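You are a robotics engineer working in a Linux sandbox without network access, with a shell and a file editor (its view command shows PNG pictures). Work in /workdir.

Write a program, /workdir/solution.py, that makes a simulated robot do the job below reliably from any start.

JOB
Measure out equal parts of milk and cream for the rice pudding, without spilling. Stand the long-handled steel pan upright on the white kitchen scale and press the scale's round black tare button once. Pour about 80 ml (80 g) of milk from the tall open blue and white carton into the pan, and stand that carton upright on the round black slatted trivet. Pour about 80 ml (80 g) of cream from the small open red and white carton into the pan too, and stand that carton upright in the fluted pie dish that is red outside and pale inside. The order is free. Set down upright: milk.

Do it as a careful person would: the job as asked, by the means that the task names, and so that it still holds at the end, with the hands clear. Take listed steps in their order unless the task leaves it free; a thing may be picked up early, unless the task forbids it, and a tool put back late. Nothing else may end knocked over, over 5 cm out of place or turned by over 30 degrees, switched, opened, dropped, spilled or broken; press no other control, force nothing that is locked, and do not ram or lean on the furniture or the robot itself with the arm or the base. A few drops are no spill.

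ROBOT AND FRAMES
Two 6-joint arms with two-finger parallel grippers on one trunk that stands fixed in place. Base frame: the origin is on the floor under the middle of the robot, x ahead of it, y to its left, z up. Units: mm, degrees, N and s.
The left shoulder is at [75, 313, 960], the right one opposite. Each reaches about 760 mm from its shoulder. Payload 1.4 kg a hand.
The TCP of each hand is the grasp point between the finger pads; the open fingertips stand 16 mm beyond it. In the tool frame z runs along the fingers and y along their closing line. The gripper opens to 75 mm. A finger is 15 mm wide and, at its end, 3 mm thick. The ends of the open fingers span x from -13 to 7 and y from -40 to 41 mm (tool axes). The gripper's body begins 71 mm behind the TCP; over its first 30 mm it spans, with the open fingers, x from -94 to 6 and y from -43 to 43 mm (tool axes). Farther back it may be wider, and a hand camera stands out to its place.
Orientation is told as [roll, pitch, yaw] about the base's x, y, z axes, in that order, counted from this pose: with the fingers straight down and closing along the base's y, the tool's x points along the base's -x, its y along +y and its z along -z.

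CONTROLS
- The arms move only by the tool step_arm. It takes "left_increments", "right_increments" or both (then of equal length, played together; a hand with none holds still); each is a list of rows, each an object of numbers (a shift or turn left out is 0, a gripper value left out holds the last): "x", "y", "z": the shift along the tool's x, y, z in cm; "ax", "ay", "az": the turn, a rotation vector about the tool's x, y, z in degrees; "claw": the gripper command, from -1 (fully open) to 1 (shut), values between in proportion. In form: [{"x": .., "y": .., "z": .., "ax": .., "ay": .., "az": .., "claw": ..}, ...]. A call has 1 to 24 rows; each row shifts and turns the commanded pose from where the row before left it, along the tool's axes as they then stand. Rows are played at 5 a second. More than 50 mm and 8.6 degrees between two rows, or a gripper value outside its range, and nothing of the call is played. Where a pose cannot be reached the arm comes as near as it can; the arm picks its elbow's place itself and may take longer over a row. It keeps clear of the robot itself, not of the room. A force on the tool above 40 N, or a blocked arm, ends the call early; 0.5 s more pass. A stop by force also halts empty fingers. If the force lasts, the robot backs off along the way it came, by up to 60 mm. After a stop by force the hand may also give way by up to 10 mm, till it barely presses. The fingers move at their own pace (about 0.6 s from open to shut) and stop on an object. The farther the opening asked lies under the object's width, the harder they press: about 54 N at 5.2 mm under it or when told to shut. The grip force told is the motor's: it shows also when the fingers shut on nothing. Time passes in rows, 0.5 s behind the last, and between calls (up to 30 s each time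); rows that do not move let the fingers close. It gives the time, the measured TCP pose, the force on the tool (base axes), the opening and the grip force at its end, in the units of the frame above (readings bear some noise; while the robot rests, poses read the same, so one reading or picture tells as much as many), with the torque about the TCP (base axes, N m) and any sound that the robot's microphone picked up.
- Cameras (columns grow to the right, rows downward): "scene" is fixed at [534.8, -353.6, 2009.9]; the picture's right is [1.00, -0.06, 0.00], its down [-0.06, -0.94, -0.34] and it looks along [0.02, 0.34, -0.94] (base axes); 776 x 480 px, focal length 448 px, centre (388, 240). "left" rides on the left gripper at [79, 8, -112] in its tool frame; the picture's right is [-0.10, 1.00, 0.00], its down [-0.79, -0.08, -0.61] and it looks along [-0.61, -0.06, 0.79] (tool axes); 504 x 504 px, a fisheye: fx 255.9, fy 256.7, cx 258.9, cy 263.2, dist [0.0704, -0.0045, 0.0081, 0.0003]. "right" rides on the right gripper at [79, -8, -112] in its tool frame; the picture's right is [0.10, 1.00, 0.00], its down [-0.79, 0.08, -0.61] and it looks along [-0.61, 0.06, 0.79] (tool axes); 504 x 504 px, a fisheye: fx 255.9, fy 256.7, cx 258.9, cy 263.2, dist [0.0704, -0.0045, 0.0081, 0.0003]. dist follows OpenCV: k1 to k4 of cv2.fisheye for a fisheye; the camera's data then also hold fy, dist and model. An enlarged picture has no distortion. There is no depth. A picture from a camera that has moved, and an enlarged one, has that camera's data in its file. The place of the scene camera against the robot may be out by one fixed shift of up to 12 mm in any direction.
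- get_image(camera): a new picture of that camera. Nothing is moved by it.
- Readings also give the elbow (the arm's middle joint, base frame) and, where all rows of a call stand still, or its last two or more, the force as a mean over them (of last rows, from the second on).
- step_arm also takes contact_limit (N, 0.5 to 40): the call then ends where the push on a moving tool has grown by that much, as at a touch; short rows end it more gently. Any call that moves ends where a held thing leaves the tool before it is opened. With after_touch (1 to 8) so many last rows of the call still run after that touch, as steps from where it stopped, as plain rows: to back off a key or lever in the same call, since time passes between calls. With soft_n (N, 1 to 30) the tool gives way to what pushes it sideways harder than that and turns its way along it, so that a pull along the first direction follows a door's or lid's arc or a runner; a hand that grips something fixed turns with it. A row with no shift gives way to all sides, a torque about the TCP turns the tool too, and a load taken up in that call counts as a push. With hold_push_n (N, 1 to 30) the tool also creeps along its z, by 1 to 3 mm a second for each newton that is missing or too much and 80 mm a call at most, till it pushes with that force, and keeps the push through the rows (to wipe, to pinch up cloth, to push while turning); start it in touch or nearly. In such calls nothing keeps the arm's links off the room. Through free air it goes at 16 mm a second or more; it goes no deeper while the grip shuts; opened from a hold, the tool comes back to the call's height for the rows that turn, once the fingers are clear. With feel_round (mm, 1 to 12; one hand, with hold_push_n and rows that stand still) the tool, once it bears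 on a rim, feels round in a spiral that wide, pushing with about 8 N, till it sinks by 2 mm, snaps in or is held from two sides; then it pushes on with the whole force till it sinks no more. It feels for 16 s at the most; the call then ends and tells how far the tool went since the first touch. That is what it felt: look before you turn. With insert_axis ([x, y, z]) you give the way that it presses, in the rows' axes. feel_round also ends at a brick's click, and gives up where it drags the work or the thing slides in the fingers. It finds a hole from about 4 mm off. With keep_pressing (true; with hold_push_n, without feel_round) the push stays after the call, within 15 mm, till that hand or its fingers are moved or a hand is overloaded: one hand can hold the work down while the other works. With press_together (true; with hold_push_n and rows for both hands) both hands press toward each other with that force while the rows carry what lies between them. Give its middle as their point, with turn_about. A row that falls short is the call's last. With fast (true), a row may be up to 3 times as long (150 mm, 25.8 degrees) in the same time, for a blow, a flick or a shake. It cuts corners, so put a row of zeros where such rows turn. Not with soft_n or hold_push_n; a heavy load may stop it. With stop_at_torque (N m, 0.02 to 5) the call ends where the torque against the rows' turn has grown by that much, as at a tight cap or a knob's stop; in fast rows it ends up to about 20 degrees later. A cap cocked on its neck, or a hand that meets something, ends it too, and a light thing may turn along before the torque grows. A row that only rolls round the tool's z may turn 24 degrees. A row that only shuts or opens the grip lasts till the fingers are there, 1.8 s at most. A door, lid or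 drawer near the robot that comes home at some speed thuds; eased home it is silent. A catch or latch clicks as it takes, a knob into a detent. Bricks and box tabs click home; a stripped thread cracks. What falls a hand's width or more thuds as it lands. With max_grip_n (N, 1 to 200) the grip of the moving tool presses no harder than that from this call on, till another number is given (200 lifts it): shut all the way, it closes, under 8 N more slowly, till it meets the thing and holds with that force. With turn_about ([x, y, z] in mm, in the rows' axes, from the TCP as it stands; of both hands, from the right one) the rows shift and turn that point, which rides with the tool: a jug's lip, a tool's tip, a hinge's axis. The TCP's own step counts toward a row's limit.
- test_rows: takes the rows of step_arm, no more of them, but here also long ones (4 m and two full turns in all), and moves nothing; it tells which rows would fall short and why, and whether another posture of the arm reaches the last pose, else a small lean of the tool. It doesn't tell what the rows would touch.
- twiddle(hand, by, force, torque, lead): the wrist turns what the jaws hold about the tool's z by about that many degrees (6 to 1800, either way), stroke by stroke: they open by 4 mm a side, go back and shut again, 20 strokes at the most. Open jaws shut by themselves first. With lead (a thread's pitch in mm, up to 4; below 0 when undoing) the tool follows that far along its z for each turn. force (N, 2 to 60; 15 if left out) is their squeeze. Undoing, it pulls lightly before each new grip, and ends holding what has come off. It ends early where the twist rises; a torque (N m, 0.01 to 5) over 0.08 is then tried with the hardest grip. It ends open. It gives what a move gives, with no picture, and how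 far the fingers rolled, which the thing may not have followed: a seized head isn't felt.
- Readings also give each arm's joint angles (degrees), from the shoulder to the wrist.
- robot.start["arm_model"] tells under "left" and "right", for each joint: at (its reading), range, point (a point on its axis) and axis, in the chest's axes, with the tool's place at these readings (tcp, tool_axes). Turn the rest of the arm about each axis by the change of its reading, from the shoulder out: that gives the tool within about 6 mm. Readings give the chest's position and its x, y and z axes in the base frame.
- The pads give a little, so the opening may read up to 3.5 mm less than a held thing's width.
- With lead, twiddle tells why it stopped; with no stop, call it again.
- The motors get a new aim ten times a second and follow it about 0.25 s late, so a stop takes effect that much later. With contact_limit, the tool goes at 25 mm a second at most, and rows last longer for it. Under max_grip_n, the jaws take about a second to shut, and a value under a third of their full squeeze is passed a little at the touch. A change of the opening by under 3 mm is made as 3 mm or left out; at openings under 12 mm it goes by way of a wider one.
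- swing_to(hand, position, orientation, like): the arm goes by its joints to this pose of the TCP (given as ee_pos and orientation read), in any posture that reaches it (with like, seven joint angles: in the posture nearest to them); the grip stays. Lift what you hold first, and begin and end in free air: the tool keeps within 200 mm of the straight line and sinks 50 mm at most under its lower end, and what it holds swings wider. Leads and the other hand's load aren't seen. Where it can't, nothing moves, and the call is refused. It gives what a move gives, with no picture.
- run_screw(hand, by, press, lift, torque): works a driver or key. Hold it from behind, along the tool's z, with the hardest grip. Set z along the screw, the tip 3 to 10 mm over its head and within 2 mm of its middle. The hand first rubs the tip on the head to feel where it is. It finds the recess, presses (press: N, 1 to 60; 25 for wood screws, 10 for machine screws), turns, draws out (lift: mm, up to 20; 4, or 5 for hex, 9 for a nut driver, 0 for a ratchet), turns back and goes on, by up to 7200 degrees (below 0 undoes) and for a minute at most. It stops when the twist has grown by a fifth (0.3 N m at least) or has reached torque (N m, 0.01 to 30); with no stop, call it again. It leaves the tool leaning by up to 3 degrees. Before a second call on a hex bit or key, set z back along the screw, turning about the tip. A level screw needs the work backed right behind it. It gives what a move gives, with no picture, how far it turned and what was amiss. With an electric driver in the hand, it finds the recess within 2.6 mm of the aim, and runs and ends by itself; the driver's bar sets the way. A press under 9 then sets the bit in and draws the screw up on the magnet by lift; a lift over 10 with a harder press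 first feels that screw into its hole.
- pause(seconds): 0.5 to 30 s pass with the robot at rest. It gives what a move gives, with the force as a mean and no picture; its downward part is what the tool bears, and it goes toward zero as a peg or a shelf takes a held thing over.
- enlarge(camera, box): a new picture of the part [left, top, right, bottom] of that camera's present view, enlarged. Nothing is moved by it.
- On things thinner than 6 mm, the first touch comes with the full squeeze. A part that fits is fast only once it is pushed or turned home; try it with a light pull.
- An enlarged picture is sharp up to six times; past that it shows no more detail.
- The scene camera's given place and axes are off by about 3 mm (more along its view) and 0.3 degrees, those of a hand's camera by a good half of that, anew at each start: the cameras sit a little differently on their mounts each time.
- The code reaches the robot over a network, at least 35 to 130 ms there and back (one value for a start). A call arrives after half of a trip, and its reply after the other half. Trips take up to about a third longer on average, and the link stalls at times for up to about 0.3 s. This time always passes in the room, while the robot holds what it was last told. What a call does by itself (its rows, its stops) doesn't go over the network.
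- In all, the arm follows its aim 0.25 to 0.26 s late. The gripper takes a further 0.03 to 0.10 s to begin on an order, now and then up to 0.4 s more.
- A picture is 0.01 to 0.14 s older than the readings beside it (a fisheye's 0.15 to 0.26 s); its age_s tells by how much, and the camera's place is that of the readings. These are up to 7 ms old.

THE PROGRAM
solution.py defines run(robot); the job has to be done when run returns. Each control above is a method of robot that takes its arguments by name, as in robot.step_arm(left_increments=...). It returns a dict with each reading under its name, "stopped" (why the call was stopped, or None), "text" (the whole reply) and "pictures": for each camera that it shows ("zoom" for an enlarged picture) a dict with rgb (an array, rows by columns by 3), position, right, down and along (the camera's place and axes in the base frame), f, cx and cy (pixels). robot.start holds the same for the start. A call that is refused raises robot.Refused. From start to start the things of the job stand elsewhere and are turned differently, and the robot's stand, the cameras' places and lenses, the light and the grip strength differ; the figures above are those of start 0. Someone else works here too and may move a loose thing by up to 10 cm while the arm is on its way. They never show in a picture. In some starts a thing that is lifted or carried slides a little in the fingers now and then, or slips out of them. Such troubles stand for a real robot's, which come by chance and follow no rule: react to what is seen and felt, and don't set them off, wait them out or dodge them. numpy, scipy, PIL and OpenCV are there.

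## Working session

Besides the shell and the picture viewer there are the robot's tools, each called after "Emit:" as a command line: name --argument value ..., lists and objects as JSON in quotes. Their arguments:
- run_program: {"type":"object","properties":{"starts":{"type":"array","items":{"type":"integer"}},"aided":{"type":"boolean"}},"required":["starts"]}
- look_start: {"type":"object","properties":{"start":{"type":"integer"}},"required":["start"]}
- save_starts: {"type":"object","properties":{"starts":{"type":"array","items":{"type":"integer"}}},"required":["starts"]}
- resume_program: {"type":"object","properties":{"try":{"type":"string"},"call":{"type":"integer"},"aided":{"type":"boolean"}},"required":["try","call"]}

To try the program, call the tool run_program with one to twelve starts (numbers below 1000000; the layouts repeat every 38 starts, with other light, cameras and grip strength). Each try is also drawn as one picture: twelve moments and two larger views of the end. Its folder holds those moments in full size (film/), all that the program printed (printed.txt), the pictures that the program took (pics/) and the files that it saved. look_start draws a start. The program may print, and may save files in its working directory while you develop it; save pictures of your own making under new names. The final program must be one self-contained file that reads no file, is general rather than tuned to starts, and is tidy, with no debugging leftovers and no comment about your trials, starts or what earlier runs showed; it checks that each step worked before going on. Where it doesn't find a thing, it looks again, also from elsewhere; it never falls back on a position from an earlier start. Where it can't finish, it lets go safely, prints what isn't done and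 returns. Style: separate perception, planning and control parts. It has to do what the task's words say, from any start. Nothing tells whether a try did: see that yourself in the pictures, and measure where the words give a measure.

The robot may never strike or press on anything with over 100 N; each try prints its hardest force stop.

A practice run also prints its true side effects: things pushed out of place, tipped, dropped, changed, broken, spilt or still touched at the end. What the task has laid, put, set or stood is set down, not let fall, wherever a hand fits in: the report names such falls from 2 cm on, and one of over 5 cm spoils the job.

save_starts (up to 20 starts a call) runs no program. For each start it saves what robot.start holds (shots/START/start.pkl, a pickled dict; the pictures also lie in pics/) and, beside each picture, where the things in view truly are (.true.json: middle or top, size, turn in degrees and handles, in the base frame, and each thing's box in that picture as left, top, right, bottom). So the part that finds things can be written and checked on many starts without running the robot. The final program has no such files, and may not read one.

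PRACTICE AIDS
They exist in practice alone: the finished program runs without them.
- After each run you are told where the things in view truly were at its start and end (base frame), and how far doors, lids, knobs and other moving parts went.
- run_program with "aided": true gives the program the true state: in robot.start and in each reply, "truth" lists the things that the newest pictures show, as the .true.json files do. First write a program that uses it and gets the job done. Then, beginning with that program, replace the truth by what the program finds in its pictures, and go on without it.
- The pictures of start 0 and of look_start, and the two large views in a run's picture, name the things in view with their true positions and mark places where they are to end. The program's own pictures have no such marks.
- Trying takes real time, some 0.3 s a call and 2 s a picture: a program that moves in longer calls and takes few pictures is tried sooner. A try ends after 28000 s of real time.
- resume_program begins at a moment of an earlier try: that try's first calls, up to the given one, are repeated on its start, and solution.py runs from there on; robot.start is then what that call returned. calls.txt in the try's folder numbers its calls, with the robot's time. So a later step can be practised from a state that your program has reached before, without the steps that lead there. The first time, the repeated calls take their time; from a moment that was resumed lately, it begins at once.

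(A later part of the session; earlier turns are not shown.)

View /workdir/v/a.png

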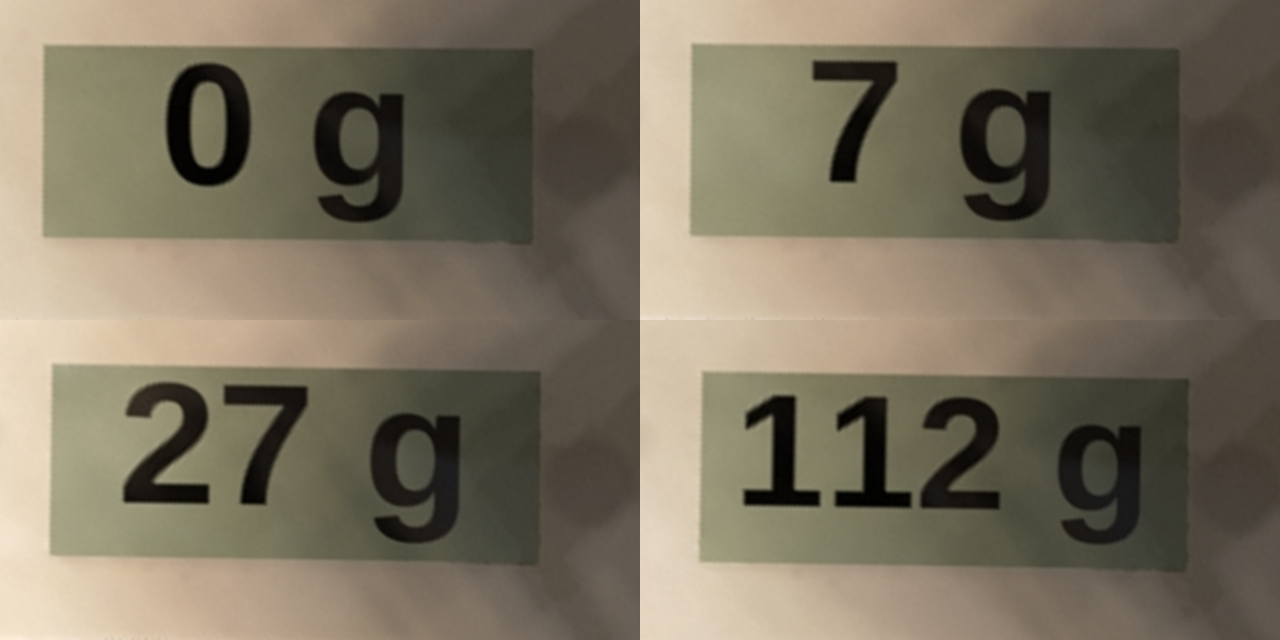

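```bash
cd /workdir && cat build.sh && cat src/a_geometry.py && cat src/b_models.py
```

```text
#!/bin/bash
cd /workdir; cat src/[a-z]_*.py > sol.py
"""Measure milk and cream into a pan on a kitchen scale.

Units are mm, degrees, N and g. A pose is a 4 x 4 matrix, or a stack of them.
The parts are: geometry, models of the things, perception, planning, control
and the job itself.
"""
import itertools

import cv2
import numpy as np
from scipy.spatial.transform import Rotation


class Trouble(Exception):
    """A step of the job cannot be done."""


# ---------------------------------------------------------------------------
# Geometry
# ---------------------------------------------------------------------------

SIDES = ("left", "right")
UP = np.array([0.0, 0.0, 1.0])
COUNTER = 900.0
JOINT_MIN = np.array([-148.0, -88.0, 2.0, -88.0, 2.0, -118.0])
JOINT_MAX = np.array([173.0, 118.0, 175.0, 88.0, 178.0, 118.0])
UPPER_ARM, FOREARM, WRIST = 264.0, (245.0, 60.0), 74.0
OPENING = 75.0


def other(side):
    return SIDES[1 - SIDES.index(side)]


def shift(x=0.0, y=0.0, z=0.0):
    offset = np.stack(np.broadcast_arrays(x, y, z), -1)
    pose = np.tile(np.eye(4), offset.shape[:-1] + (1, 1))
    pose[..., :3, 3] = offset
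    return pose


def turn(axis, degrees):
    """Rotation about the axis "x", "y" or "z"."""
    angle = np.radians(degrees)
    i, j = {"x": (1, 2), "y": (2, 0), "z": (0, 1)}[axis]
    pose = np.tile(np.eye(4), np.shape(angle) + (1, 1))
    pose[..., i, i] = pose[..., j, j] = np.cos(angle)
    pose[..., j, i] = np.sin(angle)
    pose[..., i, j] = -np.sin(angle)
    return pose


def to_pose(vector):
    """Pose from a position and a rotation vector."""
    pose = shift(*vector[:3])
    pose[:3, :3] = cv2.Rodrigues(np.radians(vector[3:6]))[0]
    return pose


def to_vector(pose):
    return np.r_[pose[:3, 3], Rotation.from_matrix(pose[:3, :3]).as_rotvec(degrees=True)]


def inverse(pose):
    return np.linalg.inv(pose)


def carry(pose, points):
    """Points given in the frame of a pose, in the frame outside it."""
    return points @ np.swapaxes(pose[..., :3, :3], -1, -2) + pose[..., None, :3, 3]


def length(vectors):
    return np.sqrt(np.sum(np.square(vectors), -1))


def heading(vector):
    return np.degrees(np.arctan2(vector[..., 1], vector[..., 0]))


def wrap(degrees):
    return (degrees + 180.0) % 360.0 - 180.0


def lean(pose):
    return np.degrees(np.arccos(np.clip(pose[..., 2, 2], -1, 1)))


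def blend(start, end, parts):
    """Poses at the given parts of the straight way between two poses."""
    step = to_vector(inverse(start) @ end)
    return np.array([start @ to_pose(step * part) for part in parts])


LEVEL_TOOL = turn("y", 90.0)
WRIST_TO_TCP = shift(44.0, 0.0, 166.3)


def arm_frames(side, joints):
    """Shoulder, elbow, forearm end, wrist and tool frames, by the readings."""
    sign = -1.0 if side == "left" else 1.0
    q = np.moveaxis(np.asarray(joints, float), -1, 0)
    shoulder = shift(60.0, -300.0 * sign, 960.0) @ turn("z", sign * q[0]) @ shift(20.0)
    elbow = shoulder @ turn("y", q[1]) @ shift(z=UPPER_ARM) @ turn("y", q[2] - 90.0)
    forearm = elbow @ shift(FOREARM[0], 0.0, FOREARM[1]) @ turn("y", q[3])
    wrist = forearm @ shift(WRIST) @ turn("z", sign * (90.0 - q[4])) @ turn("x", sign * q[5])
    return shoulder, elbow, forearm, wrist, wrist @ LEVEL_TOOL @ WRIST_TO_TCP


def arm_joints(side, tool):
    """Joint angles for tool poses, NaN where they are out of reach."""
    sign = -1.0 if side == "left" else 1.0
    wrist = shift(-60.0, 300.0 * sign, -960.0) @ tool @ inverse(LEVEL_TOOL @ WRIST_TO_TCP)
    swing = heading(wrist[..., :3, 3])
    m = turn("z", -swing) @ wrist
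    pitch = np.arctan2(-m[..., 2, 0], m[..., 0, 0])
    yaw = np.degrees(np.arcsin(np.clip(m[..., 1, 0], -1, 1)))
    roll = np.degrees(np.arctan2(-m[..., 1, 2], m[..., 1, 1]))
    out = m[..., 0, 3] - 20.0 - WRIST * np.cos(pitch)
    up = m[..., 2, 3] + WRIST * np.sin(pitch)
    lower = np.hypot(*FOREARM)
    cosine = (out ** 2 + up ** 2 - UPPER_ARM ** 2 - lower ** 2) / (2 * UPPER_ARM * lower)
    bend = np.arccos(np.where(abs(cosine) <= 1, cosine, np.nan))
    q2 = np.degrees(np.arctan2(out, up) - np.arctan2(lower * np.sin(bend), UPPER_ARM + lower * cosine))
    q3 = np.degrees(bend + np.arctan2(FOREARM[1], FOREARM[0]))
    q4 = wrap(np.degrees(pitch) - q2 - q3 + 90.0)
    return np.stack([sign * swing, q2, q3, q4, 90.0 - sign * yaw, sign * roll], -1)


# ---------------------------------------------------------------------------
# Models of the things: each has its origin in the middle of its foot
# ---------------------------------------------------------------------------

EDGE_STEP = 6.0


def line(start, end, face=UP, next_face=-UP):
    """Edge points as rows of place, tangent and the normals of the two faces."""
    start, end = np.array(start, float), np.array(end, float)
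    count = max(2, int(length(end - start) / EDGE_STEP))
    places = start + np.outer((np.arange(count) + 0.5) / count, end - start)
    rest = np.r_[(end - start) / length(end - start), face, next_face]
    return np.c_[places, np.tile(rest, (count, 1))]


def arc(centre, radius, start=0.0, end=360.0, wall=0):
    """A level arc; with wall = 1 or -1 the top or the foot of an outer wall."""
    count = max(3, int(np.radians(end - start) * max(radius, 15.0) / EDGE_STEP))
    angle = np.radians(start + (end - start) * (np.arange(count) + 0.5) / count)
    out = np.c_[np.cos(angle), np.sin(angle), 0 * angle]
    up = np.tile(UP, (count, 1))
    return np.c_[centre + radius * out, np.cross(up, out), up * (wall or 1), out if wall else -up]


def rectangle(centre, depth, width, corner=0.0, wall=0):
    """A level rectangle, with wall as for an arc."""
    parts, half = [], np.array([depth, width, 0.0]) / 2
    for quarter in range(4):
        out, along = turn("z", 90.0 * quarter)[:3, :2].T
        middle, run = centre + out * half, along * (abs(along) @ half - corner)
        parts.append(line(middle - run, middle + run, UP * (wall or 1), out if wall else -UP))
        if corner:
            parts.append(arc(middle + run - out * corner, corner, 90.0 * quarter, 90.0 * quarter + 90.0, wall))
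    return np.vstack(parts)


def rod(start, end, across, depth, sides):
    """The long edges of a round rod, of which two make its outline from any side."""
    start, end = np.array(start, float), np.array(end, float)
    first = np.array([0.0, 1.0, 0.0])
    second = np.cross(end - start, first) / length(end - start)
    angle = np.arange(2 * sides + 1)[:, None] * np.pi / sides
    places = across * np.cos(angle) * first + depth * np.sin(angle) * second
    normals = depth * np.cos(angle) * first + across * np.sin(angle) * second
    return np.vstack([line(start + places[k], end + places[k], normals[k - 1], normals[k + 1])
                      for k in range(1, 2 * sides, 2)])


def ring(radius, z, count):
    angle = np.linspace(0.0, 2 * np.pi, count, endpoint=False)
    return np.c_[radius * np.cos(angle), radius * np.sin(angle), np.full(count, z)]


class Model:
    """What a thing looks like and the room it takes up.

    edges: its outline; rims: the part of it that is the same however the thing
    is turned; patches: (colour, points, share of them that show it); mark:
    (colour, points) that tell its front from its back; solids: boxes with
    rounded upright edges as (middle, half size, rounding);
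    symmetry: the turn after which it looks the same, 0 for a round thing.
    """

    def __init__(self, edges, solids, symmetry, rims=None, patches=(), mark=None):
        self.edges, self.solids, self.symmetry = np.vstack(edges), solids, symmetry
        self.rims, self.patches, self.mark = rims, patches, mark


class Carton(Model):
    """An open carton with a short spout in the middle of its flat top."""

    def __init__(self, width, height, colour):
        self.width, self.height = width, height
        self.lip = np.array([0.0, -10.0, height + 13.0])
        edges = [rectangle(0 * UP, width, width, wall=-1), rectangle(height * UP, width, width, wall=1)]
        for quarter in range(4):
            a, b = turn("z", 90.0 * quarter)[:3, :2].T
            edges.append(line((a + b) * width / 2, (a + b) * width / 2 + height * UP, a, b))
        core = np.vstack([ring(0.3 * width, z, 4) for z in np.linspace(0.1, 0.9, 5) * height])
        solids = [(UP * height / 2, (width / 2 + 1, width / 2 + 1, height / 2), 0.0),
                  (UP * (height + 6.5), (12.0, 12.0, 6.5), 12.0)]
        super().__init__(edges, solids, 90.0, patches=[(colour + " or pale", core, 1.0), (colour, core, 0.15)])


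PAN_RIM, PAN_HEIGHT = 70.0, 72.0
SCALE_TOP, PLATFORM = 18.0, np.array([18.0, 0.0, 18.0])
DISPLAY, BUTTON = np.array([-86.0, 0.0, 18.0]), np.array([-86.0, -55.0, 21.0])
TRIVET_TOP, DISH_FLOOR = 18.0, 10.0

MODELS = {
    "scale": Model(
        [rectangle(16.5 * UP, 218.0, 170.0, 17.0, wall=1), rectangle(12.0 * UP, 220.0, 170.0, 17.0, wall=-1),
         rectangle(DISPLAY, 22.0, 60.0), arc(BUTTON - 2.5 * UP, 8.5)],
        [(9.0 * UP, (110.0, 85.0, 9.0), 17.0)], 360.0,
        patches=[("pale", np.vstack([ring(75.0, SCALE_TOP, 12), ring(35.0, SCALE_TOP, 6)]), 1.0)],
        mark=("dull", ring(5.0, -2.0, 6) + BUTTON)),
    "dish": Model(
        [arc(42.5 * UP, 128.0)], [(22.5 * UP, (130.0, 130.0, 22.5), 130.0)], 0.0,
        rims=arc(42.5 * UP, 128.0),
        patches=[("pale", np.vstack([ring(105.0, 43.0, 12), ring(50.0, 43.0, 6)]), 1.0),
                 ("red", ring(110.0, 15.0, 16), 0.1)]),
    "milk": Carton(66.5, 220.5, "blue"),
    "cream": Carton(53.0, 120.5, "red"),
    "pan": Model(
        [arc(PAN_HEIGHT * UP, PAN_RIM, -60.0, 240.0), rod((105.0, 0.0, 59.0), (205.0, 0.0, 82.0), 14.0, 11.0, 8),
         rod(15.0 * UP, 55.0 * UP, 64.0, 64.0, 24)],
        [(38.0 * UP, (71.0, 71.0, 38.0), 71.0), ((105.0, 0.0, 60.0), (40.0, 14.0, 18.0), 5.0),
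         ((180.0, 0.0, 79.0), (40.0, 17.0, 20.0), 10.0)], 360.0,
        rims=arc(PAN_HEIGHT * UP, PAN_RIM)),
    "trivet": Model(
        [arc(17.0 * UP, 89.5, wall=1), arc(10.0 * UP, 89.5, wall=-1), arc(17.0 * UP, 82.0)],
        [(9.0 * UP, (90.0, 90.0, 9.0), 90.0)], 0.0,
        rims=np.vstack([arc(17.0 * UP, 89.5), arc(17.0 * UP, 82.0)]),
        patches=[("dull", np.vstack([ring(80.0, TRIVET_TOP, 12), ring(40.0, TRIVET_TOP, 6)]), 0.8)]),
}
```

```bash
cd /workdir && cat src/c_perception.py
```

```text
# ---------------------------------------------------------------------------
# Perception
# ---------------------------------------------------------------------------

def camera_pose(picture):
    pose = shift(*picture["position"])
    axes = np.array([picture["right"], picture["down"], picture["along"]]).T
    pose[:3, :3] = Rotation.from_matrix(axes).as_matrix()
    return pose


def sample(image, pixels):
    """Image values at an array of pixels."""
    flat = pixels.reshape(-1, 2).astype(np.float32)
    grid = np.resize(flat, (len(flat) // 512 + 1, 512, 2))
    values = cv2.remap(image, grid, None, cv2.INTER_LINEAR)
    return values.reshape(grid.shape[0] * 512, -1)[:len(flat)].reshape(pixels.shape[:-1] + image.shape[2:])


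def ramp(value, low, high):
    return np.clip((value - low) / (high - low), 0.0, 1.0)


class View:
    """A picture of a hand camera, with the joint readings of both arms."""

    def __init__(self, side, picture, mount, joints, gap):
        self.side, self.mount, self.gap = side, mount, gap
        self.joints = {**joints, side: arm_joints(side, camera_pose(picture) @ inverse(mount))}
        self.rgb = np.asarray(picture["rgb"], np.float32)
        self.focus = np.array([picture["f"], picture.get("fy", picture["f"])])
        self.centre = np.array([picture["cx"], picture["cy"]]) - 0.5
        self.fisheye = picture.get("dist")
        self._maps = {}

    def _stretch(self, angle):
        return np.polyval([*self.fisheye[::-1], 1.0], angle * angle)

    def pixels(self, points):
        """Pixels of points in the camera's frame."""
        if self.fisheye is None:
            return points[..., :2] / np.maximum(points[..., 2:], 1.0) * self.focus + self.centre
        radius = np.hypot(points[..., 0], points[..., 1]) + 1e-9
        angle = np.minimum(np.arctan2(radius, points[..., 2]), 1.6)
        return points[..., :2] * (angle * self._stretch(angle) / radius)[..., None] * self.focus + self.centre

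    def rays(self, pixels):
        """Directions of a fisheye's pixels in the camera's frame."""
        flat = (pixels - self.centre) / self.focus
        angle = radius = length(flat) + 1e-9
        for _ in range(6):
            angle = radius / self._stretch(angle)
        return np.c_[flat * (np.sin(angle) / radius)[:, None], np.cos(angle)]

    def layer(self, name):
        """A map over the picture: "smooth", "clear", "edges" or a colour."""
        if name not in self._maps:
            if " or " in name:
                self._maps[name] = np.maximum(*map(self.layer, name.split(" or ")))
            else:
                makers = {"smooth": self._smooth, "clear": self._clear, "edges": self._edges}
                self._maps[name] = makers[name]() if name in makers else self._colour(name)
        return self._maps[name]

    def _smooth(self):
        return 4.0 * (cv2.GaussianBlur(self.rgb, (0, 0), 0.7) + 8.0) ** 0.75

    def _clear(self):
        """Where neither the gripper nor the lens's border is in the way."""
        hidden = np.zeros(self.rgb.shape[:2], np.uint8)
        inner = self.gap / 2
        finger = np.array([(8, inner - 1, 17), (-14, inner - 1, 17), (8, inner + 4, 17), (8, inner - 1, -70),
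                           (-94, inner - 1, -70), (8, inner + 26, -66), (-60, inner + 26, -66)], float)
        body = np.array(list(itertools.product((-94, 8), (-60, 0, 60), (-60, -101, -140))), float)
        for part in (finger, finger * (1, -1, 1), body):
            outline = self.pixels(carry(inverse(self.mount), part)).clip(-4000, 4000)
            cv2.fillConvexPoly(hidden, cv2.convexHull(outline.astype(np.int32)), 1)
        hidden[[0, -1]] = hidden[:, [0, -1]] = 1
        if self.fisheye is not None:
            rows, columns = np.indices(hidden.shape)
            hidden[np.hypot(columns - self.centre[0], rows - self.centre[1]) > 1.15 * self.focus[0]] = 1
        return 1.0 - cv2.dilate(hidden, np.ones((7, 7), np.uint8)).astype(np.float32)

    def _edges(self):
        """Edge directions as doubled angles, so that clutter averages out."""
        smooth = cv2.GaussianBlur(self.layer("smooth"), (0, 0), 0.7)
        dx, dy = cv2.Sobel(smooth, -1, 1, 0) / 8, cv2.Sobel(smooth, -1, 0, 1) / 8
        xx, yy, xy = (dx * dx).mean(2), (dy * dy).mean(2), (dx * dy).mean(2)
        field = np.dstack([xx - yy, 2 * xy]) / (xx + yy + 25.0)[..., None]
        return cv2.GaussianBlur(field, (0, 0), 1.2)

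    def _colour(self, name):
        red, green, blue = np.moveaxis(cv2.GaussianBlur(self.rgb, (0, 0), 1.0) + 8.0, 2, 0)
        if name == "red":
            return ramp(red / np.maximum(green, blue), 2.0, 2.7) * ramp(red, 45.0, 70.0)
        if name == "blue":
            return ramp(blue / red, 1.3, 1.8) * ramp(blue, 35.0, 55.0)
        if name == "pale":
            return ramp(green, 70.0, 120.0) * ramp(green / red, 0.55, 0.7)
        return ramp(-green, -230.0, -110.0)


class World:
    """Estimates of the arms' errors and of the things' poses, with their covariance.

    An arm has six joint offsets, a shift of its base and an error of its
    camera's mount. A thing has a pose: in the base frame, or in the frame of
    the tool that holds it.
    """

    ARM_SPREAD = [0.7, 0.7, 0.7, 4.0, 2.0, 3.0, 20.0, 6.0, 5.0, 1.1, 1.1, 1.1, 0.12, 0.12, 0.12]
    ARM_DRIFT = [0.06, 0.1, 0.1, 0.15, 0.08, 0.08] + [0.0] * 9
    RESTING = [8.0, 8.0, 0.3, 0.1, 0.1, 5.0]
    GRIPPED = [6.0, 2.0, 6.0, 1.5, 6.0, 1.5]

    def __init__(self):
        self.slots = {side: np.arange(15) + 15 * k for k, side in enumerate(SIDES)}
        self.slots.update({name: np.arange(6) + 30 + 6 * k for k, name in enumerate(MODELS)})
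        self.mean = np.zeros(30 + 6 * len(MODELS))
        self.covariance = np.diag(np.square(self.ARM_SPREAD * 2 + self.RESTING * len(MODELS)))
        self.anchor, self.holder = {}, {}

    def part(self, name, state=None):
        return (self.mean if state is None else state)[self.slots[name]]

    def frames(self, side, joints, state=None):
        """The true frames of an arm at the given readings."""
        error = self.part(side, state)
        return [shift(*error[6:9]) @ frame for frame in arm_frames(side, joints + error[:6])]

    def tool(self, side, joints, state=None):
        return self.frames(side, joints, state)[-1]

    def joints(self, side, tool):
        """The readings at which the tool truly has the given poses."""
        error = self.part(side)
        return arm_joints(side, shift(*-error[6:9]) @ tool) - error[:6]

    def camera(self, view, state=None):
        error = to_pose(self.part(view.side, state)[9:])
        return self.tool(view.side, view.joints[view.side], state) @ error @ view.mount

    def pose(self, name, state=None):
        """A thing's pose in the base frame, or in the tool's frame if it is held."""
        error = to_pose(self.part(name, state))
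        pose = error @ self.anchor[name]
        if name not in self.holder:
            pose[:3, 3] = self.anchor[name][:3, 3] + error[:3, 3]
        return pose

    def seen(self, name, view, state=None):
        """A thing's pose in the frame of a view's camera."""
        pose, side = self.pose(name, state), self.holder.get(name)
        if side:
            pose = self.tool(side, view.joints[side], state) @ pose
        return inverse(self.camera(view, state)) @ pose

    def put(self, name, pose, holder=None, spread=None):
        """Start a new estimate of a thing's pose."""
        slot = self.slots[name]
        self.anchor[name], self.mean[slot] = pose, 0.0
        self.covariance[slot] = self.covariance[:, slot] = 0.0
        self.covariance[slot, slot] = np.square(spread or (self.GRIPPED if holder else self.RESTING))
        self.holder.pop(name, None)
        if holder:
            self.holder[name] = holder

    def drift(self):
        """Allow for the arms' errors changing with posture and load."""
        for side in SIDES:
            self.covariance[self.slots[side], self.slots[side]] += np.square(self.ARM_DRIFT)

    def slope(self, function, state, slots):
        """Value of a function of the state, and its slope in the given entries."""
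        value = function(state)
        steps = 0.01 * np.eye(len(state))[slots]
        return value, np.stack([function(state + step) - value for step in steps], -1) / 0.01

    def refine(self, state, measures, hold=()):
        """One robust Gauss-Newton step; measures are (slots, slope, error, weight)."""
        information = np.linalg.inv(self.covariance)
        pull = information @ (self.mean - state)
        for slots, slope, error, weight in measures:
            information[np.ix_(slots, slots)] += slope.T @ (slope * weight[:, None])
            pull[slots] += slope.T @ (weight * error)
        covariance = np.linalg.inv(information)
        return state + covariance @ pull, (covariance + covariance.T) / 2


def match_features(views):
    """Rays to the same features of the room, as two lists of view numbers and directions."""
    sift, found = cv2.SIFT_create(1200, contrastThreshold=0.015), []
    for view in views:
        grey = (16.0 * np.sqrt(view.rgb.mean(2))).clip(0, 255).astype(np.uint8)
        points, words = sift.detectAndCompute(grey, view.layer("clear").astype(np.uint8))
        if len(points) > 20:
            words = np.sqrt(words / (words.sum(1, keepdims=True) + 1e-6))
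            found.append((views.index(view), view.rays(np.array([p.pt for p in points]) - 0.25), words))
    matches = []
    for (i, rays_i, words_i), (j, rays_j, words_j) in itertools.combinations(found, 2):
        unlike = 1.0 - words_i @ words_j.T
        best, nearest = unlike.argmin(1), np.partition(unlike, 1, axis=1)
        good = (unlike.argmin(0)[best] == np.arange(len(best))) & (nearest[:, 0] < 0.6 * nearest[:, 1])
        if good.sum() >= 10:
            matches.append(np.c_[np.tile((i, j), (good.sum(), 1)), rays_i[good], rays_j[best[good]]])
    if not matches:
        raise Trouble("the hand cameras show too little to calibrate the arms")
    matches = np.vstack(matches)
    return matches[:, :2].astype(int), matches[:, 2:].reshape(-1, 2, 3)


def calibrate(world, views):
    """Find the arms' errors from the condition that rays to one feature meet."""
    numbers, rays = match_features(views)

    def misses(state):
        cameras = np.array([world.camera(view, state) for view in views])[numbers]
        directions = np.einsum("nkij,nkj->nki", cameras[..., :3, :3], rays)
        normals = np.cross((cameras[:, 0] - cameras[:, 1])[:, None, :3, 3], directions)
        volume = np.sum(normals[:, 0] * directions[:, 1], 1)
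        return volume / np.sqrt(np.sum(normals ** 2, (1, 2)) + 1.0) * views[0].focus[0]

    state, slots = world.mean, np.arange(30)
    for width in (25, 20, 15, 10, 7, 5, 3, 2, 1.5, 1, 1, 1, 0.7, 0.7, 0.7):
        miss, slope = world.slope(misses, state, slots)
        weight = 0.15 / (width + miss ** 2 / width) ** 2
        state, covariance = world.refine(state, [(slots, slope, -miss, weight)])
    world.mean, world.covariance = state, covariance
    return np.mean(abs(miss) < 1.0)


def outline(edges, seen, view):
    """Pixels and normals of edge points for poses in a camera's frame, and which of them show."""
    eye = -np.einsum("...ji,...j->...i", seen[..., :3, :3], seen[..., :3, 3])[..., None, :] - edges[:, :3]
    shown = (np.sum(eye * edges[:, 6:9], -1) > 0) != (np.sum(eye * edges[:, 9:12], -1) > 0)
    pixels = view.pixels(carry(seen, edges[:, :3]))
    along = view.pixels(carry(seen, edges[:, :3] + edges[:, 3:6])) - pixels
    normals = along[..., ::-1] * (1, -1) / (length(along)[..., None] + 1e-9)
    return pixels, normals, shown & (sample(view.layer("clear"), pixels) > 0.5)


def edge_score(world, edges, poses, views, points=64):
    """How well edges in the pictures run along the outline, for each pose."""
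    edges = edges[::max(1, len(edges) // points)]
    total, count = 0.0, 6.0 * len(views)
    for view in views:
        pixels, normals, shown = outline(edges, inverse(world.camera(view)) @ poses, view)
        field, (x, y) = sample(view.layer("edges"), pixels), np.moveaxis(normals, -1, 0)
        total += np.sum(shown * (field[..., 0] * (x * x - y * y) + field[..., 1] * 2 * x * y), -1)
        count += shown.sum(-1)
    return np.maximum(total / count, 0.0)


def colour_score(world, patches, poses, views):
    """How well the colours in the pictures suit a model's patches, for each pose."""
    score = np.ones(len(poses))
    for colour, points, share in patches:
        total, count = 0.0, 0.1 * len(points) * len(views)
        for view in views:
            pixels = view.pixels(carry(inverse(world.camera(view)) @ poses, points))
            clear = sample(view.layer("clear"), pixels)
            total += np.sum(clear * sample(view.layer(colour), pixels), -1)
            count += clear.sum(-1)
        score *= np.minimum(total / count / share, 1.0)
    return score


def grid(centre, reach, step, yaws=(0.0,)):
    """Upright poses around a place."""
    axes = [centre[k] + np.arange(-reach[k], reach[k] + 1, step) for k in (0, 1)]
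    x, y, yaw = (part.ravel() for part in np.meshgrid(*axes, yaws))
    return shift(x, y, centre[2]) @ turn("z", yaw)


def search(world, name, views, centre, reach):
    """The upright pose within reach of a place that suits the pictures best, and its score."""
    model = MODELS[name]
    poses = grid(centre, reach, 7.0)
    scores = colour_score(world, model.patches, poses, views)
    if model.rims is not None:
        likely = scores > 0.3 * scores.max()
        poses = poses[likely]
        scores = scores[likely] * edge_score(world, model.rims, poses, views, 24)
    found = []
    for _ in range(4):
        pose = poses[scores.argmax()]
        scores = scores * (length(poses[:, :2, 3] - pose[:2, 3]) > 45.0)
        wide = 7.0 if model.rims is not None else 30.0
        for span, step, turns in ((wide, 6.0, np.arange(0.0, model.symmetry or 1.0, 8.0)),
                                  (6.0, 2.0, np.arange(-6.0, 6.1, 2.0) if model.symmetry else np.zeros(1))):
            near = grid(pose[:3, 3], (span, span), step, heading(pose[:3, 0]) + turns)
            fits = edge_score(world, model.edges, near, views)
            pose = near[fits.argmax()]
        if model.mark:
            ways = pose @ turn("z", np.array([0.0, 180.0]))
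            pose = ways[colour_score(world, [(*model.mark, 1.0)], ways, views).argmax()]
        found.append((pose, fits.max() * colour_score(world, model.patches, pose[None], views)[0]))
    global FOUND; FOUND=found
    return max(found, key=lambda entry: entry[1])


def measure_edges(view, pixels, normals, radius):
    """Distance along each normal to the strongest edge nearby, and its strength."""
    offsets = np.arange(-radius - 1.0, radius + 1.1, 0.5)
    profile = sample(view.layer("smooth"), pixels[:, None] + offsets[:, None] * normals[:, None])
    change, offsets = length(profile[:, 2:] - profile[:, :-2]), offsets[1:-1]
    peak = np.zeros(change.shape, bool)
    peak[:, 1:-1] = (change[:, 1:-1] >= change[:, :-2]) & (change[:, 1:-1] >= change[:, 2:])
    worth = peak * np.sqrt(change) * np.exp(-0.5 * (offsets / radius) ** 2)
    best, rows = worth.argmax(1).clip(1, len(offsets) - 2), np.arange(len(pixels))
    before, top, after = (change[rows, best + k] for k in (-1, 0, 1))
    between = np.clip(0.25 * (after - before) / np.maximum(2 * top - before - after, 1e-3), -0.25, 0.25)
    return offsets[best] + between, top * peak[rows, best]


def align(world, names, views, radii=(6, 5, 4, 3, 3, 2, 2)):
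    """Fit the outlines of things to the pictures.

    Returns the new state, its covariance, and for each thing the number of
    outline points in view and the share of them that lie on an edge.
    """
    state = world.mean
    for radius in radii:
        measures, tally = [], {name: np.zeros(2) for name in names}
        for name, view in itertools.product(names, views):
            edges = MODELS[name].edges
            pixels, normals, shown = outline(edges, world.seen(name, view, state), view)
            if shown.sum() < 6:
                continue
            points, normals = edges[shown, :3], normals[shown]
            error, strength = measure_edges(view, pixels[shown], normals, radius)
            owners = {view.side, name, world.holder.get(name, name)}
            slots = np.sort(np.concatenate([world.slots[owner] for owner in owners]))
            _, motion = world.slope(lambda s: world.seen(name, view, s), state, slots)
            inside = carry(world.seen(name, view, state), points)
            gradient = np.stack([np.sum((view.pixels(inside + step) - pixels[shown]) * normals, 1) / 0.01
                                 for step in 0.01 * np.eye(3)], 1)
            slope = np.einsum("ni,ijk,nj->nk", gradient, motion[:3], np.c_[points, np.ones(len(points))])
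            weight = ramp(strength, 4.0, 25.0) / (1.0 + (2.0 * error / radius) ** 2) ** 2
            measures.append((slots, slope, error, weight * min(1.0, 25.0 / len(points))))
            tally[name] += len(points), np.sum((abs(error) < 1.2) & (strength > 6.0))
        state, covariance = world.refine(state, measures)
    return state, covariance, {name: (count, hits / max(count, 1)) for name, (count, hits) in tally.items()}
```

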